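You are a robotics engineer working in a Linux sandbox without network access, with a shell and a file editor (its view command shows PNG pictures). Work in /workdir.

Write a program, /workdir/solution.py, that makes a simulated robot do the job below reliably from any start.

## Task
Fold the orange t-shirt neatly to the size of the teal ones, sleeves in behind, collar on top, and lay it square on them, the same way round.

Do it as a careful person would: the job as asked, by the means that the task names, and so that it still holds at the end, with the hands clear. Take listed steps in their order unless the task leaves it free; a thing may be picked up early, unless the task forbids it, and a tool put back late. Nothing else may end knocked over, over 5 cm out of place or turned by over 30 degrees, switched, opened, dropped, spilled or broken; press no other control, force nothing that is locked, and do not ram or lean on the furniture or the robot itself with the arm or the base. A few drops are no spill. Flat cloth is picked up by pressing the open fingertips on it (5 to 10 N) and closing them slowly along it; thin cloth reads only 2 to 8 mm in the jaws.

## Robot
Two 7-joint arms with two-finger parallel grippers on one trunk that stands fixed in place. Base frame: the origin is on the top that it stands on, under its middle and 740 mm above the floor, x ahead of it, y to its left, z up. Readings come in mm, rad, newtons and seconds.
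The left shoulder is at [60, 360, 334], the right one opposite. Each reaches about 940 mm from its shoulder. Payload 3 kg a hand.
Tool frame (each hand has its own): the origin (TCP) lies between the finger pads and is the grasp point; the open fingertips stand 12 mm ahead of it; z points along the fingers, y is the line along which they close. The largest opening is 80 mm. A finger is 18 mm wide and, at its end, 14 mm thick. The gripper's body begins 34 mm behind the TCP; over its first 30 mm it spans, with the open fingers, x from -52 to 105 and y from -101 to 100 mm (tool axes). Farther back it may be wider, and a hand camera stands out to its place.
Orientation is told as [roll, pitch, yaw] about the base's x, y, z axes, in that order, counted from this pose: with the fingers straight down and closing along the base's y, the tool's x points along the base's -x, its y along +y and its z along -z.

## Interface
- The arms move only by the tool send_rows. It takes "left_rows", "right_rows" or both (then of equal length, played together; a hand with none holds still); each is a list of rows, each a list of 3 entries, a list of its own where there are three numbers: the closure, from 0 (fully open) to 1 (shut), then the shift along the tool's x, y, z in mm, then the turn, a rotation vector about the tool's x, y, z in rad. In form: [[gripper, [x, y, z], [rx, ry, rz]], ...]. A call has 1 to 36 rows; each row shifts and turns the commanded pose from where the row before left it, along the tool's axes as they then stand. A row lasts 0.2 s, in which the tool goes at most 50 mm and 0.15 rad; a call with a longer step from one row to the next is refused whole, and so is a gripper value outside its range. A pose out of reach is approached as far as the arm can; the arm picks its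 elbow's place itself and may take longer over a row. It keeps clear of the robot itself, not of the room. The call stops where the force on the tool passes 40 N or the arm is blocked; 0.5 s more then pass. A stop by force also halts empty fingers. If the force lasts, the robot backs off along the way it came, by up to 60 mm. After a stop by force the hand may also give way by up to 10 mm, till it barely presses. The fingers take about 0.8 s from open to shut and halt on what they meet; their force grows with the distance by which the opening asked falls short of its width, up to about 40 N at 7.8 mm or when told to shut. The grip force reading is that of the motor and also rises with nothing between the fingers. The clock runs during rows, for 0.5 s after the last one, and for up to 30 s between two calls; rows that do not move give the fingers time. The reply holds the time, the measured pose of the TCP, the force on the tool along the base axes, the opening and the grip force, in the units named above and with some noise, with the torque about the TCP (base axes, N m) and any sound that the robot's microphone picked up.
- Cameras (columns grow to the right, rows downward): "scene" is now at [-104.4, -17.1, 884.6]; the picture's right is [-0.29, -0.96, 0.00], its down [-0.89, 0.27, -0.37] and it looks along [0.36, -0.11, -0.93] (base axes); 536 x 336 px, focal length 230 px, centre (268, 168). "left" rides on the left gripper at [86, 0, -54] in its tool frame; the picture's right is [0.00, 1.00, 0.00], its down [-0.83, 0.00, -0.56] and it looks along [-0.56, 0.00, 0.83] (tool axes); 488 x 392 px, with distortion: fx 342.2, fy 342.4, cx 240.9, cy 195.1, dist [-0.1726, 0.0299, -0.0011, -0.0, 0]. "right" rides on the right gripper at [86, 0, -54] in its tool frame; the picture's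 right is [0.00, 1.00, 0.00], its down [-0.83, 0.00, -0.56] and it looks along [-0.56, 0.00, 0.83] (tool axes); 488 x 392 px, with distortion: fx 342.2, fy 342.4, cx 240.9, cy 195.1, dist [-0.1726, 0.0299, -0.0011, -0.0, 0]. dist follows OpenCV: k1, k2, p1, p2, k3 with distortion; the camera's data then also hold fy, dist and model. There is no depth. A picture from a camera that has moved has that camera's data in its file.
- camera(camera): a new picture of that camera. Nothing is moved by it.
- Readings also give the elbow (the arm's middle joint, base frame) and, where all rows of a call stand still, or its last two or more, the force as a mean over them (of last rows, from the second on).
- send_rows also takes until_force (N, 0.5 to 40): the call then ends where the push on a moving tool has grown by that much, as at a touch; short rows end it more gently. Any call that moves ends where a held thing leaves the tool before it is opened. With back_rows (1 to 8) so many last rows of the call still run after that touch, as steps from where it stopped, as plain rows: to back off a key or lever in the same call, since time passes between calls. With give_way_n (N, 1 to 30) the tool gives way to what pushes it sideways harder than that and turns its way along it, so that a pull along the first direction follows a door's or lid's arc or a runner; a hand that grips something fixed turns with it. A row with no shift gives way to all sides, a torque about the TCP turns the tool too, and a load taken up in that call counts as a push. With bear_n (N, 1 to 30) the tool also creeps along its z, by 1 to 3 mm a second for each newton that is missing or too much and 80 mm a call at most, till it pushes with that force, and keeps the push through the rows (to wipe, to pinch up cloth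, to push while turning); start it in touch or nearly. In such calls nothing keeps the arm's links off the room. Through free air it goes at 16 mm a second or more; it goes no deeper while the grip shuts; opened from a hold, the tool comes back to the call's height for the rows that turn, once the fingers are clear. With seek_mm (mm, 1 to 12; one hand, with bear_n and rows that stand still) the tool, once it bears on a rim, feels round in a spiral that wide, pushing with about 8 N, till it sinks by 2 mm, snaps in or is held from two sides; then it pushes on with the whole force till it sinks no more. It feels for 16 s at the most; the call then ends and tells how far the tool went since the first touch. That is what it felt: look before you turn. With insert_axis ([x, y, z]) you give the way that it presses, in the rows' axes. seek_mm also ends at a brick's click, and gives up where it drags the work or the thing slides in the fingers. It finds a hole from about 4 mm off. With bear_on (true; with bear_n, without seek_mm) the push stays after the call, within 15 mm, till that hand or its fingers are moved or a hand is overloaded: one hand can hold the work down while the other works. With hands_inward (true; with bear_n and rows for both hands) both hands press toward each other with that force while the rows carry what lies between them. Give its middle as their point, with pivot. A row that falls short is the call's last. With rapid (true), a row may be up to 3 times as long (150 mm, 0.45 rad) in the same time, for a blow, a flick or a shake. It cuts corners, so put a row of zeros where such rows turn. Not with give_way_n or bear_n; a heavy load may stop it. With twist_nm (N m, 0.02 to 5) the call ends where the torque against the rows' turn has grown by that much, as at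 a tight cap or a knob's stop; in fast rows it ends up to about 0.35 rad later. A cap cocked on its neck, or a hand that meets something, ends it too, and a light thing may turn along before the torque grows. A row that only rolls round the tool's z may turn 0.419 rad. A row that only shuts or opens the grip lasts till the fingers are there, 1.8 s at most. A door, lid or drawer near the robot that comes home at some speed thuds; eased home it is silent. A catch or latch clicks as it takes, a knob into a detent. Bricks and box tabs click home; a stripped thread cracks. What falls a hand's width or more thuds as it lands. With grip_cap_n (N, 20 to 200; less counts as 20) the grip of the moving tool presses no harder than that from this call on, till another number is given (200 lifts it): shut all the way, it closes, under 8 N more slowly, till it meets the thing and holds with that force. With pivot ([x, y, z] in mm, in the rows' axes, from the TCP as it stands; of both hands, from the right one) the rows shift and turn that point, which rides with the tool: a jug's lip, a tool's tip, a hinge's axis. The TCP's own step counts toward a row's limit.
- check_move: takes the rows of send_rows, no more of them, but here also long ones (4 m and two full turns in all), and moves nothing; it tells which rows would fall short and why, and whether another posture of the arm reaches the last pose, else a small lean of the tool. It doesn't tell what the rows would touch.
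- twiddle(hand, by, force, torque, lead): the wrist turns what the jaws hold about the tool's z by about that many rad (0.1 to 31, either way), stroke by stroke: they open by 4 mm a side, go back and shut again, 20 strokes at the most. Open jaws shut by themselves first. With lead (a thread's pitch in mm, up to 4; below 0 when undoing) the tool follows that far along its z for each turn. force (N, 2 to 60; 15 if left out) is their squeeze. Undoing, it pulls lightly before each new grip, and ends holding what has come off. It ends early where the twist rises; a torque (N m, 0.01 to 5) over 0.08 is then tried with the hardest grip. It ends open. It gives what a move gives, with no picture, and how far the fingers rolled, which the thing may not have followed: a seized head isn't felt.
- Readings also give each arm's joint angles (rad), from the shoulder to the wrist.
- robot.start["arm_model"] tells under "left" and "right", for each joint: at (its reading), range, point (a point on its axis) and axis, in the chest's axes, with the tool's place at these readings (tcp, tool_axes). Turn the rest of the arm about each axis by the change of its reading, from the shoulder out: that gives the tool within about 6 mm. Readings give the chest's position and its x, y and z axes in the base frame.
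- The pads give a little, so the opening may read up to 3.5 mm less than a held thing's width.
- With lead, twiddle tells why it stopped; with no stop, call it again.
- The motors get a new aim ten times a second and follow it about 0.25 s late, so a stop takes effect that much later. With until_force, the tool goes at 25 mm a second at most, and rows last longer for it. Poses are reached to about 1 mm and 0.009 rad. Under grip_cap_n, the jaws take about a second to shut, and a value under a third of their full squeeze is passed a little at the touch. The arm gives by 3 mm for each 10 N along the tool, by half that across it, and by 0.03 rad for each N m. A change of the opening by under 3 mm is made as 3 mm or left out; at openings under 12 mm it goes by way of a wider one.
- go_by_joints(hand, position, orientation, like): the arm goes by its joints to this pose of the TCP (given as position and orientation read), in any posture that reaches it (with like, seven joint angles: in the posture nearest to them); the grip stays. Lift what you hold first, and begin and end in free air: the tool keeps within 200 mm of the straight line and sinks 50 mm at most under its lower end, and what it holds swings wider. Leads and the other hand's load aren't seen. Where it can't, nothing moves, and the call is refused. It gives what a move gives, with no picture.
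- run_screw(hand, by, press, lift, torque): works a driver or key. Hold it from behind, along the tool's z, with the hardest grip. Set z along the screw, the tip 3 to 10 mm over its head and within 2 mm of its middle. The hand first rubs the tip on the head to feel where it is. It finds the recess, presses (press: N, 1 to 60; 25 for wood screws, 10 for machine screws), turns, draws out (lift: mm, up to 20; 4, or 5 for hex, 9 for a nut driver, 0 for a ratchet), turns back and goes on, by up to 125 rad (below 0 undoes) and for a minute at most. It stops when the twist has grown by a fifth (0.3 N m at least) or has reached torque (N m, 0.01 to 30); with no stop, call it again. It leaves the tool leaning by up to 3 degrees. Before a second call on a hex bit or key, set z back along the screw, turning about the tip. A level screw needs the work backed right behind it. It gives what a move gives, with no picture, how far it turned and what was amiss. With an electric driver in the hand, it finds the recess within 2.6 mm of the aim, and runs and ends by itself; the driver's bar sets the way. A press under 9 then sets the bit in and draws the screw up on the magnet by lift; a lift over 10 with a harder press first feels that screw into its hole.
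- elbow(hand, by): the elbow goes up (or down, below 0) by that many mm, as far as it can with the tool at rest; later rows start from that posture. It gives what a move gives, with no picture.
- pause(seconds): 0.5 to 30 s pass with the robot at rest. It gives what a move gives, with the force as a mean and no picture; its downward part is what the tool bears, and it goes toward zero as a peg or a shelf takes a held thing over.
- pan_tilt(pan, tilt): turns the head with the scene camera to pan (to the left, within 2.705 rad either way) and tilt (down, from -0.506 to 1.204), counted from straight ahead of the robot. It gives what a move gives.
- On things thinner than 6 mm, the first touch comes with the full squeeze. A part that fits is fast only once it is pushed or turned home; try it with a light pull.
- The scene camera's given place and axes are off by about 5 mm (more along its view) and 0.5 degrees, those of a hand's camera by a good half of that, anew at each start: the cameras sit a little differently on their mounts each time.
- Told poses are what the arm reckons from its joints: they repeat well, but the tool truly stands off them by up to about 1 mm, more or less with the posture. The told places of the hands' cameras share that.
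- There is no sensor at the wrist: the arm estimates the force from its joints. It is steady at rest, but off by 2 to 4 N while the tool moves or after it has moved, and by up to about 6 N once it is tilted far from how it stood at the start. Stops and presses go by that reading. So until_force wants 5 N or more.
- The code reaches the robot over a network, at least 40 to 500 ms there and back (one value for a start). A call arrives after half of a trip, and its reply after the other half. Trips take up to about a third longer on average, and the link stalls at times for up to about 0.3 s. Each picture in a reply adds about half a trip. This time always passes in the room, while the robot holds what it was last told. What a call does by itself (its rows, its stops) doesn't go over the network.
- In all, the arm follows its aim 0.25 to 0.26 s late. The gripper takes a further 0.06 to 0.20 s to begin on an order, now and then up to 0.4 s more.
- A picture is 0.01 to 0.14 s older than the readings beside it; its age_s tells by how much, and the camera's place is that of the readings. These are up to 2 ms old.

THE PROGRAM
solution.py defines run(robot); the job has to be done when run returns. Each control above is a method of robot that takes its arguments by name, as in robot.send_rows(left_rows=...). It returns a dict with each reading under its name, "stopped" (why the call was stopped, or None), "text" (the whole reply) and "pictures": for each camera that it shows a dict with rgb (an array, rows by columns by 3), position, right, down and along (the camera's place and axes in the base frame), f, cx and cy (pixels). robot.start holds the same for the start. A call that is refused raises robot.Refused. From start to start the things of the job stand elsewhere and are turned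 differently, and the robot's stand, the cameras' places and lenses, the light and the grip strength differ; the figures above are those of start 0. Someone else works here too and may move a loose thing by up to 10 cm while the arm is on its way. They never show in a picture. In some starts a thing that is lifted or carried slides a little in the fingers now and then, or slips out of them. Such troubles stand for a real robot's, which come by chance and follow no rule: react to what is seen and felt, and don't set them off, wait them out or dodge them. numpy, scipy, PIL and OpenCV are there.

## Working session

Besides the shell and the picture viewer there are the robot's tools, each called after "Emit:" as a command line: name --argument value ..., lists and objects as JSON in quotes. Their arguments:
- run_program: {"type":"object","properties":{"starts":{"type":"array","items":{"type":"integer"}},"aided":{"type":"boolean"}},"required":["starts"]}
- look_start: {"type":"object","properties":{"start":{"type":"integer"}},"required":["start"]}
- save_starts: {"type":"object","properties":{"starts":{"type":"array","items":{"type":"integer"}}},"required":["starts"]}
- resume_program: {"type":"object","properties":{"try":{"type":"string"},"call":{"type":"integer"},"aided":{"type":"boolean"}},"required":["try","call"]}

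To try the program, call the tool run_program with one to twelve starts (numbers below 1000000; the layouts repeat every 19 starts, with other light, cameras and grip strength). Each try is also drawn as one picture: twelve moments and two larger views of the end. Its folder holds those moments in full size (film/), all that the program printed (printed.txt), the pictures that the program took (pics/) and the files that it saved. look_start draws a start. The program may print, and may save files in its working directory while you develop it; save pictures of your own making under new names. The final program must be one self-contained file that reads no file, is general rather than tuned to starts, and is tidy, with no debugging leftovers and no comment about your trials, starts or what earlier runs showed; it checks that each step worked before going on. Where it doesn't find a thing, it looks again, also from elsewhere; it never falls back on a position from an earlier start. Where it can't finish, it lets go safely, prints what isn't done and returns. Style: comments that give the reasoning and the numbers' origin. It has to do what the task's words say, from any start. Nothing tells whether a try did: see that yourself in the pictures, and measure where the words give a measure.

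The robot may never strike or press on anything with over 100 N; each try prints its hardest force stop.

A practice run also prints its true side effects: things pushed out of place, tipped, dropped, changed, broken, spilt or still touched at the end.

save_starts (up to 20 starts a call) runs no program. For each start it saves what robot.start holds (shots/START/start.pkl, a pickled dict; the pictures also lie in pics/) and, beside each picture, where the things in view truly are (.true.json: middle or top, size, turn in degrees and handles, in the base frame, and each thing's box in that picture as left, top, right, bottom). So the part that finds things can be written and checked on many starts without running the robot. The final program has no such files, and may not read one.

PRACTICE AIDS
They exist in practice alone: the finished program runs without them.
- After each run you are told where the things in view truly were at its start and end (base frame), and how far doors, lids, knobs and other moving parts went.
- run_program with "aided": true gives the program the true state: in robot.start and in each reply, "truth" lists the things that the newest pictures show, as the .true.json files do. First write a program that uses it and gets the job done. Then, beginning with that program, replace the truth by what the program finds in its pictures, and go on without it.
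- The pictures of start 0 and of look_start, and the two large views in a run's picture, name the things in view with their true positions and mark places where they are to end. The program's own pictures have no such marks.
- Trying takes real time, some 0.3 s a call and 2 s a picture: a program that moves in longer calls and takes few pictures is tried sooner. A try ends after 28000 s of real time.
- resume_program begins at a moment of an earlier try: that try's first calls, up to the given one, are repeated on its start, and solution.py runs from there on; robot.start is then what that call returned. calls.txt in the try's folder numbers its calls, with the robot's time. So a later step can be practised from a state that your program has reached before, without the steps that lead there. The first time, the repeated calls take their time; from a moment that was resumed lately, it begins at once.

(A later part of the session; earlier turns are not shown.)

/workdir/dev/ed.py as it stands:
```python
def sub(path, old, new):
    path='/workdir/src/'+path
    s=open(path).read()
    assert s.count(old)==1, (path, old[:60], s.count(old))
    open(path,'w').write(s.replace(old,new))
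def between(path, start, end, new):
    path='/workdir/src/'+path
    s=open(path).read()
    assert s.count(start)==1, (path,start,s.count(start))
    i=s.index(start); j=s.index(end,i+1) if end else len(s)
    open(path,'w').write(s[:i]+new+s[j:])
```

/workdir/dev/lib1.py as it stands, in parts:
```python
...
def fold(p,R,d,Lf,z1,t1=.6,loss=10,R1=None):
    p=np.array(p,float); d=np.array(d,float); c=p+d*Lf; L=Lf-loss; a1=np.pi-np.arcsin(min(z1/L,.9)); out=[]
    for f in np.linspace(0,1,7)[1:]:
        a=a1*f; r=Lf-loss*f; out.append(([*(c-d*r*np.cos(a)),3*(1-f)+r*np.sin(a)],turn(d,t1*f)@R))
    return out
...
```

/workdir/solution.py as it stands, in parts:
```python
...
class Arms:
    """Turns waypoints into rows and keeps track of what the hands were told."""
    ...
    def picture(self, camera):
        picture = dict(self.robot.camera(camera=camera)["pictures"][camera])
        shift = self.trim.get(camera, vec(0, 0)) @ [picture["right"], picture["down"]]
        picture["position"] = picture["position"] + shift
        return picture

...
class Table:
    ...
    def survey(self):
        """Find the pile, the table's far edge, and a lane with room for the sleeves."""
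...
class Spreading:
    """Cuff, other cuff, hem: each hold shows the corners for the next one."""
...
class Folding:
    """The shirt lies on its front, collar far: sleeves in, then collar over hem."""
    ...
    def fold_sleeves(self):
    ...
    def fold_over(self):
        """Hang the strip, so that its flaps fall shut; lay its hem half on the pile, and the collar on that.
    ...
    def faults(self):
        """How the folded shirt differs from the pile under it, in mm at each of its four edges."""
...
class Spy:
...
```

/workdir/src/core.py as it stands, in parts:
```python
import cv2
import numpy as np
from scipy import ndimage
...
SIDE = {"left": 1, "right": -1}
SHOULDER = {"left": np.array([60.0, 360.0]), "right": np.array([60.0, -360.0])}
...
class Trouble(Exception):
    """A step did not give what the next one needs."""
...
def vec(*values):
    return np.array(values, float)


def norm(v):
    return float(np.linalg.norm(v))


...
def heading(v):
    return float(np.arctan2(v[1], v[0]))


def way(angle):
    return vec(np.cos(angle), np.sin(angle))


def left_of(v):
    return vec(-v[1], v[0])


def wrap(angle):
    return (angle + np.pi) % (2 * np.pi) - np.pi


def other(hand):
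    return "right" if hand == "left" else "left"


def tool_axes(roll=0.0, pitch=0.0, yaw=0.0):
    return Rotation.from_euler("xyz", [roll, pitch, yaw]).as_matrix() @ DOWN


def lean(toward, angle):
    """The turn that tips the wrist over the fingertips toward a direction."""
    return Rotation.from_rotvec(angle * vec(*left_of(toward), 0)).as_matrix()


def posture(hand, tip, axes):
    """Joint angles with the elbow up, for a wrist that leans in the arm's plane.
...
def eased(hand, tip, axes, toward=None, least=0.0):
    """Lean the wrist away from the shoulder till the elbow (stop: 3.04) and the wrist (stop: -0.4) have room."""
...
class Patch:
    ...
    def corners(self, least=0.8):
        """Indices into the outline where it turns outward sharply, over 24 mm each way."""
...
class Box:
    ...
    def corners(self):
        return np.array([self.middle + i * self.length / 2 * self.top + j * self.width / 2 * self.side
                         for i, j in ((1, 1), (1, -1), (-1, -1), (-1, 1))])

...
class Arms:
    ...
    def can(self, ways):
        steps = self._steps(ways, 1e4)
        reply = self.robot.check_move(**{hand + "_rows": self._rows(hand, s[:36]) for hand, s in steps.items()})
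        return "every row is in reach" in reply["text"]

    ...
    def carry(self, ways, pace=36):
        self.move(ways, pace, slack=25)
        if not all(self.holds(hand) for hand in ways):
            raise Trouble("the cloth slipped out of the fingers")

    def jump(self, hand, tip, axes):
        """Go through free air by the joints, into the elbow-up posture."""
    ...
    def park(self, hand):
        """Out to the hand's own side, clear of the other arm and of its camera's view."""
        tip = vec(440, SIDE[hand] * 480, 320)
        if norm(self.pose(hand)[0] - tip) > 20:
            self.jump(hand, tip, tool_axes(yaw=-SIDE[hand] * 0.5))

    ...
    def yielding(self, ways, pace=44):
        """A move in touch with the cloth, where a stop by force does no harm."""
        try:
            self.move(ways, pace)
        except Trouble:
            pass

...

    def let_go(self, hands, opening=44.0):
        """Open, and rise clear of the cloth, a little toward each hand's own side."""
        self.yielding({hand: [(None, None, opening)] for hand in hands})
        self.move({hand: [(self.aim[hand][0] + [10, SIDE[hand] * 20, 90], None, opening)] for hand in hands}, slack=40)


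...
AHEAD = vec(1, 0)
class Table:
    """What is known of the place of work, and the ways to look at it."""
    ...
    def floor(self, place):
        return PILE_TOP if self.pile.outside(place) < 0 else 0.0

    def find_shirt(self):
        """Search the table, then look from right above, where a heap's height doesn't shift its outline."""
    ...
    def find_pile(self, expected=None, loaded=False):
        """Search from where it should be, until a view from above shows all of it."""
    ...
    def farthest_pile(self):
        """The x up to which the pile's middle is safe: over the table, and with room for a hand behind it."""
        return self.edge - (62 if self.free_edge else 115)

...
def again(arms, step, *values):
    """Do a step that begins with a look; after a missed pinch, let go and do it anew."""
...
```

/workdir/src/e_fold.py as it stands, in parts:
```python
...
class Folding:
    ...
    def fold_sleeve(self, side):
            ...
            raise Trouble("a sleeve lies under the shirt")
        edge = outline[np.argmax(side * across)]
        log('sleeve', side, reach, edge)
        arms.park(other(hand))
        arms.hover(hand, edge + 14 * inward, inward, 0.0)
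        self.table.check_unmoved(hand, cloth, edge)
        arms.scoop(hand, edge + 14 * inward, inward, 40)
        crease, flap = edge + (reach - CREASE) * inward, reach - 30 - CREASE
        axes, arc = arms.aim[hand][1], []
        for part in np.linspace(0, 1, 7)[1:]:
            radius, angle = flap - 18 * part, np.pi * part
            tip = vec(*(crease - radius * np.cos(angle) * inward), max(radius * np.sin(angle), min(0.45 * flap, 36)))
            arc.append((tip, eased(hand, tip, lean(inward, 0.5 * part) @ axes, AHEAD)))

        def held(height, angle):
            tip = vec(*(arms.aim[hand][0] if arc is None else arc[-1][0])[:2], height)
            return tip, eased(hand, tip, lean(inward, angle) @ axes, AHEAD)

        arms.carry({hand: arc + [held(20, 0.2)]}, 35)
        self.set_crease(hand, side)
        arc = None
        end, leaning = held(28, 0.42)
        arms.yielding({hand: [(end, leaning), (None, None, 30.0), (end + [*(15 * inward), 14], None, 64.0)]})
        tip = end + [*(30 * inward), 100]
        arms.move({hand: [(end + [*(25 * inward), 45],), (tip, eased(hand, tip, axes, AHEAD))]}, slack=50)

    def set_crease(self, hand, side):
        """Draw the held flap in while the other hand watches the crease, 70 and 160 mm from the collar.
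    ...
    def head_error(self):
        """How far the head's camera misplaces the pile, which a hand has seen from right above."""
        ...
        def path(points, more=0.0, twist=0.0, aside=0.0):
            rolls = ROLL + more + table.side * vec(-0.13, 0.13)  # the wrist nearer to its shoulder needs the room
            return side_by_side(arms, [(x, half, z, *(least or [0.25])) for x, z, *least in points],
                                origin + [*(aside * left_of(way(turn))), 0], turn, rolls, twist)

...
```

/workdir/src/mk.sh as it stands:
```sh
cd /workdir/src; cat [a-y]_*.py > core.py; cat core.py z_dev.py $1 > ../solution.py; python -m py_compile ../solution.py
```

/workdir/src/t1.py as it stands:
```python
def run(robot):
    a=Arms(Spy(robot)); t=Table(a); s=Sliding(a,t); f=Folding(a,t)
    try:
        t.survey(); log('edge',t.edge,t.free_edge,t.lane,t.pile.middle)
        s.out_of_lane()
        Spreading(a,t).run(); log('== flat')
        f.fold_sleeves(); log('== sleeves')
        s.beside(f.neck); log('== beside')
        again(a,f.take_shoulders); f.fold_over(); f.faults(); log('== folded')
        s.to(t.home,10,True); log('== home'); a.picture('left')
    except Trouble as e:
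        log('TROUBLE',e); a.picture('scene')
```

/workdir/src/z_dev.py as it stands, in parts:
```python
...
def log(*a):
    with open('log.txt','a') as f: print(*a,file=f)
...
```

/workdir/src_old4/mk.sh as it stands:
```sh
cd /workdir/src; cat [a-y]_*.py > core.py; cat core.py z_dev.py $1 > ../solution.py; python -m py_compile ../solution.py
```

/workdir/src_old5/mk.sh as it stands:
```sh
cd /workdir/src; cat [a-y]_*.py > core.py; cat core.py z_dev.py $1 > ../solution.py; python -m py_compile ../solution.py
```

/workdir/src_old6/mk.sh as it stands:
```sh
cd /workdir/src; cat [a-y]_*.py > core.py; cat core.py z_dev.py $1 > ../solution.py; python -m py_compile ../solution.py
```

```bash
cd /workdir; cat > /tmp/e2.py <<'E'
import sys; sys.path.insert(0,'/workdir/dev')
from ed import *
F='e_fold.py'
between(F,'''        axes, arc = arms.aim[hand][1], []''','''        tip = end + [*(30 * inward), 100]''','''        axes, arc = arms.aim[hand][1], []

        def held(place, height, angle):
            tip = vec(*place[:2], height)
            return tip, eased(hand, tip, lean(inward, angle) @ axes, AHEAD)

        for part in np.linspace(0, 1, 7)[1:]:
            radius, angle = flap - 18 * part, np.pi * part
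            height = max(radius * np.sin(angle), min(0.45 * flap, 36))
            arc.append(held(crease - radius * np.cos(angle) * inward, height, 0.4 * part))
        # Held high, the crease is a wide loop that spreads once it is let go.
        arms.carry({hand: arc + [held(arc[-1][0], 20, 0.2)]}, 35)
        self.set_crease(hand, side)
        end, leaning = held(arms.aim[hand][0], 28, 0.42)
        arms.yielding({hand: [(end, leaning), (None, None, 30.0), (end + [*(15 * inward), 14], None, 64.0)]})
''')
sub('a_base.py','import cv2\n','import heapq\n\nimport cv2\n')
sub('c_arms.py','''    def let_go(self''','''    def rise(self, hand, first=()):
        """Leave the table straight upward; an arm that is blocked lifts its elbow and tries again."""
        for _ in range(3):
            tip, axes = first[-1] if first else self.aim[hand]
            top = vec(*tip[:2], 130)
            self.yielding({hand: [*first, ((*tip[:2], max(tip[2], 75)),), (top, eased(hand, top, axes))]})
            if self.pose(hand)[0][2] > 100:
                return
            self.last, first = self.robot.elbow(hand=hand, by=120), ()
        raise Trouble("the %s arm is stuck" % hand)

    def let_go(self''')
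E
python /tmp/e2.py; cat > src/f_slide.py <<'E'

# -------------------------------------------------------- sliding the pile

HALF = vec(112, 93)  # of the pile: along it and across it
# For each side (collar, right, fold, left): the fingers' opening, and how far to the right and
# to the left of its middle they can stand on it. At the collar they go between the two peaks.
BEARING = ((50.0, -12, 12), (80.0, -45, 32), (80.0, -28, 28), (80.0, -32, 45))
# What stands on the table: both arms' feet, round in front and wider behind, and the mast's.
FEET = np.array([SHOULDER[hand] + offset for hand in SIDE for offset in
                 [72 * way(angle) for angle in np.arange(-1.2, 1.3, 0.3)] + [(x, y) for x in (10, -60, -130) for y in (-92, 92)]]
                + [(37, y) for y in (-40, 0, 40)])
LEFT_TURN = np.array([[0, 1], [-1, 0]])


def pose_of(box):
    """x, y and the heading from the collar to the fold."""
    return vec(*box.middle, heading(-box.top))


def within(pose, goal, slack):
    return bool((abs(vec(*(pose - goal)[:2], wrap(pose[2] - goal[2]))) < slack).all())


def room_round(poses, places):
    """The least distance between the pile at some poses and some places."""
    offset = places[None] - poses[:, None, :2]
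    cos, sin = np.cos(poses[:, 2:]), np.sin(poses[:, 2:])
    along, across = offset[..., 0] * cos + offset[..., 1] * sin, offset[..., 1] * cos - offset[..., 0] * sin
    return np.maximum(abs(along) - HALF[0], abs(across) - HALF[1]).min()


def strain(hand, fingers, wrists):
    """A low wrist is at ease 290 to 650 mm from its shoulder; the arm has to keep off the other one and the mast."""
    out = np.linalg.norm(wrists - SHOULDER[hand], axis=1)
    room = np.linalg.norm(np.vstack([fingers, wrists]) - SHOULDER[other(hand)], axis=1).min()
    forearms = np.vstack([wrists + part * (SHOULDER[hand] - wrists) for part in (0, 0.15, 0.3)])
    if out.min() < 226 or out.max() > 780 or room < 190 or np.linalg.norm(forearms, axis=1).min() < 135:
        return np.inf
    return 3 * max(290 - out.min(), 0) + max(out.max() - 650, 0) + 3 * max(190 - np.linalg.norm(forearms, axis=1).min(), 0)


class Push:
    """Two open fingers drive the pile by one of its four sides, along an even arc.

    They slip along the side, so the pile goes square to it, like a cart. The push
    is stable if friction's line of action runs between the fingertips; on a bend
    that line lies outward by 0.7 deep^2 times the curvature.
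    """

    def __init__(self, start, side, chord, turn):
        self.start, self.side, self.chord, self.turn = start, side, chord, turn
        self.deep = HALF[side % 2]
        self.opening, *self.bearing = BEARING[side]
        self.line = -0.7 * self.deep ** 2 * turn / max(chord, 1e-3)
        self.steerable = chord > 12 and self.bearing[0] - 20 < self.line < self.bearing[1] + 20
        self.end = self.at(1.0) if self.steerable else None

    def at(self, part):
        chord = self.chord * part * np.sinc(part * self.turn / 2 / np.pi) / np.sinc(self.turn / 2 / np.pi)
        return self.start + [*(chord * way(self.start[2] + self.side * np.pi / 2 + part * self.turn / 2)), part * self.turn]

    def price(self, table, obstacles, barred):
        """Choose the hand, its lean and its place on the side; infinite if anything is in the way."""
        poses, best = np.array([self.at(part) for part in np.linspace(0, 1, int(self.chord / 30) + 2)]), np.inf
        if (room_round(poses, obstacles) < min(12, room_round(np.array([self.start, table.home]), obstacles) - 3)
                or poses[:, 0].max() > max(table.farthest_pile(), self.start[0]) + 8
                or abs(poses[:, 1]).max() > max(abs(table.home[1]), 360) + 70):
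            return best
        self.poses = np.vstack([poses[:1], poses])
        ahead = np.stack([way(pose[2] + self.side * np.pi / 2) for pose in self.poses])
        aside = ahead @ LEFT_TURN
        hands = [hand for hand in SIDE if not any(
            (hand, self.side) == failed[:2] and norm(failed[2] - self.start[:2]) < 45 for failed in barred)]
        for shift in set(np.clip(self.line + vec(0, -22, 22), *self.bearing)):
            tips = self.poses[:, :2] - (self.deep + 9) * ahead + shift * aside
            tips[0] -= 32 * ahead[0]  # the fingers come down clear of the side
            fingers = np.vstack([tips + u * (self.opening / 2 + 10) * aside for u in (-1, 0, 1)])
            if np.linalg.norm(fingers[:, None] - obstacles, axis=-1).min() < 30:
                continue
            # Over the narrow opening a roll of 0.15 still leaves both fingertips low enough.
            for tilt, roll in [(tilt, roll) for tilt in (0.45, 0.3) for roll in ((0, 0.15, -0.15) if self.side == 0 else (0,))]:
                wrists = tips + 219 * (np.sin(roll) * aside - np.sin(tilt) * ahead)
                if wrists[:, 0].min() < -150 or wrists[:, 0].max() + 70 > table.wall:
                    continue
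                for hand in hands:
                    price = (200 + self.chord + 2 * abs(self.line - shift) + self.line ** 2 / 20 + 500 * abs(roll)
                             + strain(hand, fingers, wrists))
                    if price < best:
                        best, self.hand, self.tips, self.tilt, self.roll = price, hand, tips, tilt, roll
        return best

    def waypoints(self):
        """The hand's way, for each of the two ways round that its last joint allows, the easier first.

        The wrist trails, so that only the fingertips touch, and their lowest corner stays 3 mm
        over the table: higher up they would ride on the lower shirt's round edge and pin it.
        """
        height, choices = 3 + 9 * np.sin(self.tilt) + (self.opening / 2 + 7) * abs(self.roll), []
        for flip in (0, np.pi):
            points = []
            for tip, pose in zip(self.tips, self.poses):
                ahead = way(pose[2] + self.side * np.pi / 2)
                axes = lean(left_of(ahead), self.roll) @ lean(-ahead, self.tilt) @ tool_axes(yaw=heading(ahead) + flip)
                points.append((vec(*tip, height), axes))
            rolls = np.array([posture(self.hand, *point)[6] for point in points])
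            if np.ptp(rolls) < np.pi:  # the last joint turns 2.85 rad either way from -0.8
                choices.append((abs(rolls + 0.8).max(), points))
        return [points for _, points in sorted(choices, key=lambda choice: choice[0])]


def routes(start, goal, slack):
    """One push that ends near a pose, and pairs of pushes that end on it."""
    turn, offset = wrap(goal[2] - start[2]), goal[:2] - start[:2]
    for side in range(4):
        for bend in turn + slack[2] * vec(0, -0.25, 0.25, -0.5, 0.5):
            push = Push(start, side, offset @ way(start[2] + side * np.pi / 2 + bend / 2), bend)
            if push.steerable and within(push.end, goal, 0.6 * slack):
                yield [push]
        for bend in {turn, *np.round(np.arange(-1.8, 1.81, 0.15), 2)}:
            for then in range(4):
                first, second = start[2] + side * np.pi / 2 + bend / 2, start[2] + then * np.pi / 2 + (bend + turn) / 2
                if abs(np.sin(second - first)) > 0.05:
                    chords = vec(-offset @ left_of(way(second)), offset @ left_of(way(first))) / np.sin(second - first)
                    route = [Push(start, side, chords[0], bend)]
                    if route[0].steerable:
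                        route.append(Push(route[0].end, then, chords[1], turn - bend))
                        if route[1].steerable:
                            yield route


class Sliding:
    """The teal shirts are stiff, so they slide as one, and what lies on them rides along."""

    def __init__(self, arms, table):
        self.arms, self.table = arms, table
        self.touched = False

    def out_of_lane(self):
        """Make room: the sleeves reach 250 mm from the lane's middle, the gripper that takes one 90 mm more."""
        table = self.table
        lack = 330 - (table.side * (table.pile.corners()[:, 1] - table.lane)).min()
        if lack > 0:
            pose, cloth = pose_of(table.pile), table.find_shirt()[1]
            table.cloth_outline = cloth.outline
            x = np.clip(pose[0], 290, table.farthest_pile() - 20)
            self.to(vec(x, pose[1] + table.side * (lack + 30), pose[2]), vec(45, 30, 0.3), table.floor(cloth.middle) > 0)

    def beside(self, neck):
        """Bring the pile, its collar toward the robot, as near to the strip as that lets it."""
        table = self.table
        goal = vec(min(table.farthest_pile() - 4, 380), neck[1] + table.side * 218, -0.03 * table.side)
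        while room_round(goal + [[0, 0, 0], [-60, 0, 0]], table.cloth_outline) < 26:
            goal[1] += table.side * 4
        self.to(goal, vec(22, 17, 0.18))

    def home(self, loaded):
        if self.touched:
            self.to(self.table.home, vec(18, 18, 0.2), loaded)

    def to(self, goal, slack, loaded=False):
        """Push and look by turns, till the pile's x, y and heading are within `slack` of a pose."""
        table, barred = self.table, []
        obstacles = FEET if loaded else np.vstack([FEET, table.cloth_outline[::5]])
        if not self.touched:  # someone may have moved it since the first look
            table.find_pile()
            table.home = pose_of(table.pile)
        for tries in range(16):
            pose = pose_of(table.pile)
            log('pile', pose.round(2).tolist(), 'goal', goal.round(2).tolist(), table.pile.length.round(), table.pile.width.round())
            if within(pose, goal, slack * (1.6 if len(barred) > 1 or tries > 9 else 1)):
                return
            push = self.plan(pose, goal, slack, obstacles, barred)
            expected = self.drive(push)
            if expected is not None:
                self.touched = True
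                table.find_pile(expected, loaded)
            if norm(table.pile.middle - pose[:2]) < 6:
                barred.append((push.hand, push.side, pose[:2]))
        raise Trouble("the pile can't be slid into place")

    def plan(self, start, goal, slack, obstacles, barred):
        """The first push of the cheapest way there.

        A best-first search over a few standard pushes; from each pose that it
        reaches, one or two pushes more may end on the goal.
        """
        best, queue, seen = (np.inf, None), [(0.0, 0, 0.0, start, [])], set()
        for _ in range(40):
            if not queue or queue[0][0] > best[0] - 200:
                break
            _, _, spent, pose, before = heapq.heappop(queue)
            for route in routes(pose, goal, slack):
                price = spent + sum(200 + push.chord for push in route)
                for push in route:
                    if price < best[0]:
                        price += push.price(self.table, obstacles, barred) - 200 - push.chord
                if price < best[0]:
                    best = (price, before + route)
            for push in (Push(pose, side, chord, chord * curve) for side in range(4) for chord in (45, 90, 160, 250)
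                         for curve in (-1 / 120, -1 / 300, 0, 1 / 300, 1 / 120)):
                if push.steerable and spent + 900 < best[0]:
                    cell, price = tuple(np.rint(push.end / [25, 25, 0.15])), spent + push.price(self.table, obstacles, barred)
                    if price < np.inf and cell not in seen:
                        seen.add(cell)
                        guess = 400 + norm(push.end[:2] - goal[:2]) + 700 * max(abs(wrap(push.end[2] - goal[2])) - 0.5, 0)
                        heapq.heappush(queue, (price + guess, len(seen), price, push.end, before + [push]))
        if best[1] is None:
            raise Trouble("there is no way to slide the pile")
        log('route', round(best[0]), [(p.hand[0], p.side, p.tilt, p.roll, round(p.chord), p.end.round(2).tolist()) for p in best[1]])
        return best[1][0]

    def drive(self, push):
        """Make a push, or as much of it as the arm can, and tell where the pile should be then.

        Over more than 280 mm the elbow would fall behind, so a long push is made in halves.
        """
        arms, hand = self.arms, push.hand
        arms.park(other(hand))
        for part in (0.55, 0.25) if push.chord > 280 else (1.0, 0.5):
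            for points in push.waypoints():
                (start, axes), last = points[0], 1 + int(np.ceil(part * (len(points) - 2)))
                above, end = vec(*start[:2], 120), push.poses[last]
                descent = [((*start[:2], 60), axes, push.opening), ((*start[:2], 22),), (start, None, None, 2)]
                retreat = [(points[last][0] - [*(25 * way(end[2] + push.side * np.pi / 2)), -8], points[last][1])]
                if (arms.jump(hand, above, eased(hand, above, axes))
                        and arms.can({hand: descent + points[1:last + 1] + retreat})):
                    arms.yielding({hand: descent})
                    if not arms.last["stopped"]:
                        arms.yielding({hand: points[1:last + 1]}, 24)
                    arms.rise(hand, () if arms.last["stopped"] else retreat)
                    return end
        return None
E
cat > dev/pl.py <<'E'
import sys,time; sys.path.insert(0,'/workdir/src')
import core; from core import *
core.log=lambda *a: print('   ',*a)
L={0:(290,264,88,496),1:(289,472,93,493),2:(292,431,91,488),3:(282,493,60,496),5:(335,328,100,490),6:(290,408,101,442),7:(135,570,62,346),8:(276,472,82,490),9:(312,253,89,494),10:(274,495,87,447),11:(306,483,102,489),12:(215,160,67,399),13:(300,484,68,487),14:(81,586,71,396),15:(167,544,82,396),16:(281,409,108,494),17:(242,575,89,445),18:(286,403,92,440),4:(170,-167,-99,501)}
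for k,(x,y,yaw,E) in L.items():
    if len(sys.argv)>1 and str(k) not in sys.argv[1].split(','): continue
    t=Table(None); t.edge=E; t.free_edge=k!=4; t.wall=605 if k==4 else np.inf; s=Sliding(None,t)
    sd=np.sign(y); t.home=vec(x,y,np.radians(yaw-90)); lane=-sd*np.interp(E,[346,396,445,490],[0,40,80,100]); W=vec(min(t.farthest_pile()-4,380),lane+sd*226,-.03*sd); H=t.home
    strip=np.array([(x,lane+sd*v) for x in np.arange(E-320,E-50,10) for v in(-105,105)])
    print(k,H.round(2),W)
    for a,b,l,ob in ((H,W,vec(22,17,.18),np.vstack([FEET,strip])),(W,H,vec(18,18,.2),FEET)):
        t0=time.time()
        try: s.plan(a,b,l,ob,[])
        except Trouble as e: print('    ',e)
        if time.time()-t0>2: print('    %.1fs'%(time.time()-t0))
E
cd src; sh mk.sh t1.py; cd ../dev; python pl.py
```

```text
0 [ 2.90e+02  2.64e+02 -3.00e-02] [ 3.80e+02  1.26e+02 -3.00e-02]
    route 1110 [('l', 3, 0.3, 0, 135, [285.29, 129.07, -0.03]), ('l', 0, 0.3, 0, 95, [380.0, 126.0, -0.03])]
    route 629 [('l', 1, 0.45, 0, 135, [384.05, 260.95, -0.03]), ('l', 2, 0.45, 0, 94, [290.0, 264.0, -0.03])]
1 [2.89e+02 4.72e+02 5.00e-02] [ 3.80e+02  1.26e+02 -3.00e-02]
    route 1216 [('l', 3, 0.45, 0, 45, [294.72, 427.36, 0.2]), ('l', 1, 0.45, 0, 96, [255.08, 514.38, 0.65]), ('l', 3, 0.45, 0, 408, [380.0, 126.0, -0.03])]
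    route 832 [('l', 1, 0.45, 0, 353, [364.13, 478.49, 0.12]), ('l', 2, 0.45, 0, 75, [289.0, 472.0, 0.05])]
2 [2.92e+02 4.31e+02 2.00e-02] [ 3.80000000e+02  1.26888889e+02 -3.00000000e-02]
    route 1225 [('l', 3, 0.3, 0, 304, [297.3, 127.41, 0.02]), ('l', 0, 0.3, 0, 83, [380.0, 126.89, -0.03])]
    route 792 [('l', 1, 0.45, 0, 310, [366.08, 436.1, 0.12]), ('l', 2, 0.45, 0, 74, [292.0, 431.0, 0.02])]
3 [282.   493.    -0.52] [ 3.80e+02  1.26e+02 -3.00e-02]
    route 1077 [('l', 0, 0.3, 0.15, 175, [439.57, 417.16, -0.37]), ('l', 3, 0.45, 0, 297, [380.0, 126.0, -0.03])]
    route 877 [('l', 1, 0.45, 0, 303, [434.19, 423.79, -0.33]), ('l', 2, 0.45, 0, 167, [282.0, 493.0, -0.52])]
5 [3.35e+02 3.28e+02 1.70e-01] [ 3.80e+02  1.26e+02 -3.00e-02]
    route 796 [('l', 3, 0.3, 0, 146, [370.98, 186.83, 0.32]), ('l', 3, 0.3, 0, 61, [380.0, 126.0, -0.03])]
    route 634 [('l', 2, 0.45, 0, 30, [349.56, 126.91, -0.03]), ('l', 1, 0.45, 0, 202, [335.0, 328.0, 0.17])]
6 [2.90e+02 4.08e+02 1.90e-01] [ 3.7600000e+02  1.4844898e+02 -3.0000000e-02]
    route 1106 [('l', 3, 0.45, 0, 262, [320.54, 148.12, 0.04]), ('l', 0, 0.3, 0, 55, [376.0, 148.45, -0.03])]
    route 720 [('l', 1, 0.45, 0, 151, [335.84, 293.57, 0.57]), ('l', 1, 0.45, 0, 123, [290.0, 408.0, 0.19])]
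7 [ 1.35e+02  5.70e+02 -4.90e-01] [ 2.80e+02  2.26e+02 -3.00e-02]
    route 1630 [('l', 2, 0.45, 0, 45, [93.8, 588.09, -0.34]), ('l', 0, 0.3, 0.15, 201, [291.15, 550.4, -0.04]), ('l', 3, 0.45, 0, 325, [280.0, 226.0, -0.03])]
    route 1082 [('r', 1, 0.45, 0, 303, [289.1, 529.11, -0.03]), ('l', 2, 0.45, 0, 159, [135.0, 570.0, -0.49])]
8 [ 2.76e+02  4.72e+02 -1.40e-01] [ 3.80e+02  1.26e+02 -3.00e-02]
    route 1484 [('l', 3, 0.45, 0, 90, [276.93, 382.0, 0.16]), ('l', 1, 0.45, 0, 167, [191.88, 525.39, 0.91]), ('l', 3, 0.45, 0, 441, [380.0, 126.0, -0.03])]
    route 854 [('l', 1, 0.45, 0, 336, [390.09, 462.3, -0.03]), ('l', 2, 0.45, 0, 115, [276.0, 472.0, -0.14])]
9 [ 3.12e+02  2.53e+02 -2.00e-02] [ 3.80e+02  1.26e+02 -3.00e-02]
    route 945 [('l', 3, 0.45, 0, 125, [309.04, 128.13, -0.03]), ('l', 0, 0.3, 0, 71, [380.0, 126.0, -0.03])]
    route 596 [('l', 2, 0.45, 0, 70, [309.81, 127.67, -0.02]), ('l', 1, 0.45, 0, 125, [312.0, 253.0, -0.02])]
10 [ 2.74e+02  4.95e+02 -5.00e-02] [ 3.80000000e+02  1.45111111e+02 -3.00000000e-02]
    route 1362 [('l', 3, 0.45, 0, 90, [282.77, 405.43, 0.25]), ('l', 1, 0.45, 0, 103, [229.08, 493.47, 0.85]), ('l', 3, 0.45, 0, 380, [380.0, 145.11, -0.03])]
    route 858 [('l', 1, 0.45, 0, 353, [364.11, 498.05, 0.12]), ('l', 2, 0.45, 0, 90, [274.0, 495.0, -0.05])]
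11 [3.06e+02 4.83e+02 2.10e-01] [ 3.80000000e+02  1.26444444e+02 -3.00000000e-02]
    route 810 [('l', 3, 0.45, 0, 122, [340.14, 366.22, 0.36]), ('l', 3, 0.45, 0, 243, [380.0, 126.44, -0.03])]
    route 779 [('l', 1, 0.45, 0, 107, [367.2, 232.62, 0.27]), ('l', 1, 0.45, 0, 258, [306.0, 483.0, 0.21])]
12 [215.  160.   -0.4] [ 3.3300000e+02  1.8355102e+02 -3.0000000e-02]
     there is no way to slide the pile
    route 601 [('l', 3, 0.45, 0, 57, [326.99, 126.49, -0.18]), ('l', 2, 0.45, 0, 117, [215.0, 160.0, -0.4])]
13 [ 3.00e+02  4.84e+02 -3.80e-01] [ 3.80000000e+02  1.27333333e+02 -3.00000000e-02]
    route 1115 [('l', 0, 0.3, 0.15, 128, [422.17, 445.0, -0.23]), ('l', 3, 0.45, 0, 320, [380.0, 127.33, -0.03])]
    route 856 [('l', 1, 0.45, 0, 325, [414.1, 450.94, -0.18]), ('l', 2, 0.45, 0, 119, [300.0, 484.0, -0.38])]
14 [ 8.10e+01  5.86e+02 -3.30e-01] [ 3.30e+02  1.86e+02 -3.00e-02]
    route 1311 [('l', 0, 0.3, 0.15, 264, [340.86, 538.28, -0.03]), ('l', 3, 0.45, 0, 352, [330.0, 186.0, -0.03])]
    route 1129 [('l', 1, 0.45, 0, 353, [340.58, 538.55, -0.03]), ('l', 2, 0.45, 0, 264, [81.0, 586.0, -0.33])]
15 [ 1.67e+02  5.44e+02 -1.40e-01] [ 3.30e+02  1.86e+02 -3.00e-02]
    route 1241 [('l', 0, 0.3, 0.15, 174, [340.3, 529.27, -0.03]), ('l', 3, 0.45, 0, 343, [330.0, 186.0, -0.03])]
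    route 959 [('l', 1, 0.45, 0, 368, [285.9, 551.76, 0.27]), ('l', 2, 0.45, 0, 119, [167.0, 544.0, -0.14])]
16 [2.81e+02 4.09e+02 3.10e-01] [ 3.80e+02  1.26e+02 -3.00e-02]
    route 1058 [('l', 1, 0.45, 0, 54, [253.53, 454.91, 0.76]), ('l', 3, 0.45, 0, 352, [380.0, 126.0, -0.03])]
    route 729 [('l', 1, 0.45, 0, 184, [330.79, 303.81, 0.57]), ('l', 1, 0.45, 0, 116, [281.0, 409.0, 0.31])]
17 [ 2.42e+02  5.75e+02 -2.00e-02] [ 3.79e+02  1.46e+02 -3.00e-02]
    route 1154 [('l', 0, 0.45, 0.15, 147, [389.12, 572.43, -0.02]), ('l', 3, 0.45, 0, 427, [379.0, 146.0, -0.03])]
    route 959 [('l', 1, 0.45, 0, 435, [359.41, 581.03, 0.12]), ('l', 2, 0.45, 0, 118, [242.0, 575.0, -0.02])]
18 [2.86e+02 4.03e+02 3.00e-02] [ 3.74000000e+02  1.50081633e+02 -3.00000000e-02]
    route 1233 [('l', 3, 0.45, 0, 253, [294.84, 149.89, 0.03]), ('l', 0, 0.3, 0, 79, [374.0, 150.08, -0.03])]
    route 738 [('l', 2, 0.45, 0, 87, [286.61, 152.7, -0.03]), ('r', 1, 0.45, 0, 250, [286.0, 403.0, 0.03])]
4 [ 170.  -167.    -3.3] [ 3.80e+02 -1.26e+02  3.00e-02]
     there is no way to slide the pile
    route 1499 [('r', 1, 0.45, 0, 160, [277.33, -3.28, 1.36]), ('r', 2, 0.3, 0, 67, [273.5, -69.98, 1.66]), ('l', 1, 0.45, 0, 142, [170.0, -167.0, 2.98])]
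```

```bash
cd /workdir; cat > /tmp/e3.py <<'E'
import sys; sys.path.insert(0,'/workdir/dev')
from ed import *
F='f_slide.py'
between(F,'''    forearms = np.vstack''','''

class Push''','''    mast = np.linalg.norm(wrists, axis=1).min()
    if out.min() < 226 or out.max() > 780 or room < 190 or mast < 135:
        return np.inf
    return 2 * max(290 - out.min(), 0) + max(out.max() - 650, 0) + 3 * max(220 - mast, 0)
''')
sub(F,'min(table.farthest_pile() - 4, 380)',"min(table.farthest_pile() - 4, 305 if VARIANT[0] == 'D' else 380)")
E
python /tmp/e3.py; cat > src/t1.py <<'E'

VARIANT=['C']
LAY={0:(290,264,'D'),1:(289,472,'A'),2:(292,431,'B'),3:(282,493,'C'),5:(335,328,'A'),6:(290,408,'D'),7:(135,570,'C'),8:(276,472,'D'),9:(312,253,'B'),10:(274,495,'C'),11:(306,483,'B'),12:(215,160,'C'),13:(300,484,'C'),14:(81,586,'C'),15:(167,544,'C'),16:(281,409,'C'),17:(242,575,'A'),18:(286,403,'D'),4:(170,-167,'C')}
def run(robot):
    a=Arms(Spy(robot)); t=Table(a); s=Sliding(a,t); f=Folding(a,t)
    try:
        t.survey(); log('edge',t.edge,t.free_edge,t.lane,t.pile.middle)
        k=min(LAY,key=lambda k:norm(t.pile.middle-vec(*LAY[k][:2]))); VARIANT[0]=LAY[k][2]; log('edge variant',k,VARIANT)
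        s.out_of_lane()
        Spreading(a,t).run(); log('== flat')
        f.fold_sleeves(); log('== sleeves')
        s.beside(f.neck); log('== beside')
        e=f.head_error()
        again(a,f.take_shoulders); f.fold_over(e); f.faults(); log('== folded')
        s.home(True); log('== home')
    except Trouble as e:
        log('TROUBLE',e); a.picture('scene')
E
cd src; sed -i 's/^    sd=np.sign/    core.VARIANT=["C"]; sd=np.sign/' ../dev/pl.py; sh mk.sh t1.py; cd ../dev; python pl.py 0,1,2,3,6,8,10,17,18 | cut -c1-200; sed -i 's/min(t.farthest_pile()-4,380)/min(t.farthest_pile()-4,int(sys.argv[2]) if len(sys.argv)>2 else 380)/' pl.py;  python pl.py 0,1,2,3,6,8,10,17,18 305| cut -c1-200; python -m pyflakes ../solution.py
```

```text
0 [ 2.90e+02  2.64e+02 -3.00e-02] [ 3.80e+02  1.26e+02 -3.00e-02]
    route 931 [('l', 3, 0.3, 0, 135, [285.29, 129.07, -0.03]), ('r', 0, 0.3, 0.15, 95, [380.0, 126.0, -0.03])]
    route 629 [('l', 1, 0.45, 0, 135, [384.05, 260.95, -0.03]), ('l', 2, 0.45, 0, 94, [290.0, 264.0, -0.03])]
1 [2.89e+02 4.72e+02 5.00e-02] [ 3.80e+02  1.26e+02 -3.00e-02]
    route 1112 [('l', 3, 0.45, 0, 340, [281.31, 132.31, -0.1]), ('r', 0, 0.3, 0, 99, [380.0, 126.0, -0.03])]
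    route 832 [('l', 1, 0.45, 0, 353, [364.13, 478.49, 0.12]), ('l', 2, 0.45, 0, 75, [289.0, 472.0, 0.05])]
2 [2.92e+02 4.31e+02 2.00e-02] [ 3.80000000e+02  1.26888889e+02 -3.00000000e-02]
    route 1057 [('l', 3, 0.45, 0, 296, [274.97, 135.44, -0.13]), ('r', 0, 0.3, 0, 105, [380.0, 126.89, -0.03])]
    route 792 [('l', 1, 0.45, 0, 310, [366.08, 436.1, 0.12]), ('l', 2, 0.45, 0, 74, [292.0, 431.0, 0.02])]
3 [282.   493.    -0.52] [ 3.80e+02  1.26e+02 -3.00e-02]
    route 1038 [('l', 0, 0.3, 0, 175, [439.57, 417.16, -0.37]), ('l', 3, 0.45, 0, 297, [380.0, 126.0, -0.03])]
    route 877 [('l', 1, 0.45, 0, 303, [434.19, 423.79, -0.33]), ('l', 2, 0.45, 0, 167, [282.0, 493.0, -0.52])]
6 [2.90e+02 4.08e+02 1.90e-01] [ 3.7600000e+02  1.4844898e+02 -3.0000000e-02]
    route 899 [('l', 3, 0.45, 0, 255, [300.69, 153.65, -0.11]), ('r', 0, 0.3, 0, 75, [376.0, 148.45, -0.03])]
    route 720 [('l', 1, 0.45, 0, 151, [335.84, 293.57, 0.57]), ('l', 1, 0.45, 0, 123, [290.0, 408.0, 0.19])]
8 [ 2.76e+02  4.72e+02 -1.40e-01] [ 3.80e+02  1.26e+02 -3.00e-02]
    route 1347 [('l', 3, 0.45, 0, 90, [276.93, 382.0, 0.16]), ('l', 3, 0.45, 0, 247, [279.5, 134.54, -0.14]), ('r', 0, 0.3, 0, 101, [380.0, 126.0, -0.03])]
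    route 854 [('l', 1, 0.45, 0, 336, [390.09, 462.3, -0.03]), ('l', 2, 0.45, 0, 115, [276.0, 472.0, -0.14])]
10 [ 2.74e+02  4.95e+02 -5.00e-02] [ 3.80000000e+02  1.45111111e+02 -3.00000000e-02]
    route 1251 [('l', 3, 0.45, 0, 90, [282.77, 405.43, 0.25]), ('l', 3, 0.45, 0, 259, [307.98, 148.08, -0.05]), ('r', 0, 0.3, 0, 72, [380.0, 145.11, -0.03])]
    route 858 [('l', 1, 0.45, 0, 353, [364.11, 498.05, 0.12]), ('l', 2, 0.45, 0, 90, [274.0, 495.0, -0.05])]
17 [ 2.42e+02  5.75e+02 -2.00e-02] [ 3.79e+02  1.46e+02 -3.00e-02]
    route 1117 [('l', 0, 0.45, 0, 147, [389.12, 572.43, -0.02]), ('l', 3, 0.45, 0, 427, [379.0, 146.0, -0.03])]
    route 959 [('l', 1, 0.45, 0, 435, [359.41, 581.03, 0.12]), ('l', 2, 0.45, 0, 118, [242.0, 575.0, -0.02])]
18 [2.86e+02 4.03e+02 3.00e-02] [ 3.74000000e+02  1.50081633e+02 -3.00000000e-02]
    route 1016 [('l', 3, 0.45, 0, 253, [294.84, 149.89, 0.03]), ('r', 0, 0.3, 0, 79, [374.0, 150.08, -0.03])]
    route 738 [('l', 2, 0.45, 0, 87, [286.61, 152.7, -0.03]), ('r', 1, 0.45, 0, 250, [286.0, 403.0, 0.03])]
0 [ 2.90e+02  2.64e+02 -3.00e-02] [ 3.05e+02  1.26e+02 -3.00e-02]
    route 868 [('l', 3, 0.3, 0, 137, [285.54, 126.58, -0.03]), ('r', 0, 0.3, 0.15, 19, [305.0, 126.0, -0.03])]
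    route 557 [('l', 1, 0.45, 0, 137, [309.12, 263.38, -0.03]), ('l', 2, 0.45, 0, 19, [290.0, 264.0, -0.03])]
1 [2.89e+02 4.72e+02 5.00e-02] [ 3.05e+02  1.26e+02 -3.00e-02]
    route 647 [('l', 3, 0.45, 0, 346, [292.87, 125.86, -0.03])]
    route 582 [('r', 1, 0.45, 0, 346, [292.47, 472.13, 0.1])]
2 [2.92e+02 4.31e+02 2.00e-02] [ 3.05000000e+02  1.26888889e+02 -3.00000000e-02]
    route 617 [('l', 3, 0.45, 0, 304, [296.94, 126.76, 0.01])]
    route 504 [('r', 1, 0.45, 0, 304, [299.3, 431.14, 0.07])]
3 [282.   493.    -0.52] [ 3.05e+02  1.26e+02 -3.00e-02]
    route 1037 [('l', 0, 0.45, 0, 153, [408.13, 406.97, -0.67]), ('l', 3, 0.3, 0, 299, [305.0, 126.0, -0.03])]
    route 858 [('r', 1, 0.45, 0, 320, [385.82, 436.04, -0.48]), ('l', 2, 0.45, 0, 118, [282.0, 493.0, -0.52])]
6 [2.90e+02 4.08e+02 1.90e-01] [ 3.0500000e+02  1.4844898e+02 -3.0000000e-02]
    route 513 [('l', 3, 0.45, 0, 260, [299.35, 148.25, -0.12])]
    route 460 [('l', 1, 0.45, 0, 260, [296.95, 408.22, 0.09])]
8 [ 2.76e+02  4.72e+02 -1.40e-01] [ 3.05e+02  1.26e+02 -3.00e-02]
    route 915 [('l', 3, 0.45, 0, 90, [276.93, 382.0, 0.16]), ('l', 3, 0.45, 0, 257, [293.69, 125.26, -0.03])]
    route 822 [('r', 1, 0.45, 0, 339, [333.73, 463.89, -0.14]), ('l', 2, 0.45, 0, 58, [276.0, 472.0, -0.14])]
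10 [ 2.74e+02  4.95e+02 -5.00e-02] [ 3.05000000e+02  1.45111111e+02 -3.00000000e-02]
    route 893 [('l', 3, 0.45, 0, 45, [275.02, 450.01, 0.1]), ('l', 3, 0.45, 0, 306, [292.25, 144.39, 0.02])]
    route 843 [('r', 1, 0.45, 0, 348, [315.45, 493.29, -0.03]), ('l', 2, 0.45, 0, 41, [274.0, 495.0, -0.05])]
17 [ 2.42e+02  5.75e+02 -2.00e-02] [ 3.05e+02  1.46e+02 -3.00e-02]
    route 1119 [('l', 0, 0.45, 0, 76, [317.82, 573.2, -0.03]), ('l', 3, 0.3, 0, 427, [305.0, 146.0, -0.03])]
    route 978 [('l', 1, 0.45, 0, 428, [315.15, 573.72, -0.02]), ('l', 2, 0.45, 0, 73, [242.0, 575.0, -0.02])]
18 [2.86e+02 4.03e+02 3.00e-02] [ 3.05000000e+02  1.50081633e+02 -3.00000000e-02]
    route 574 [('l', 3, 0.45, 0, 253, [292.32, 149.77, 0.02])]
    route 454 [('l', 1, 0.45, 0, 254, [291.71, 403.3, 0.13])]
python3.13: No module named pyflakes
```

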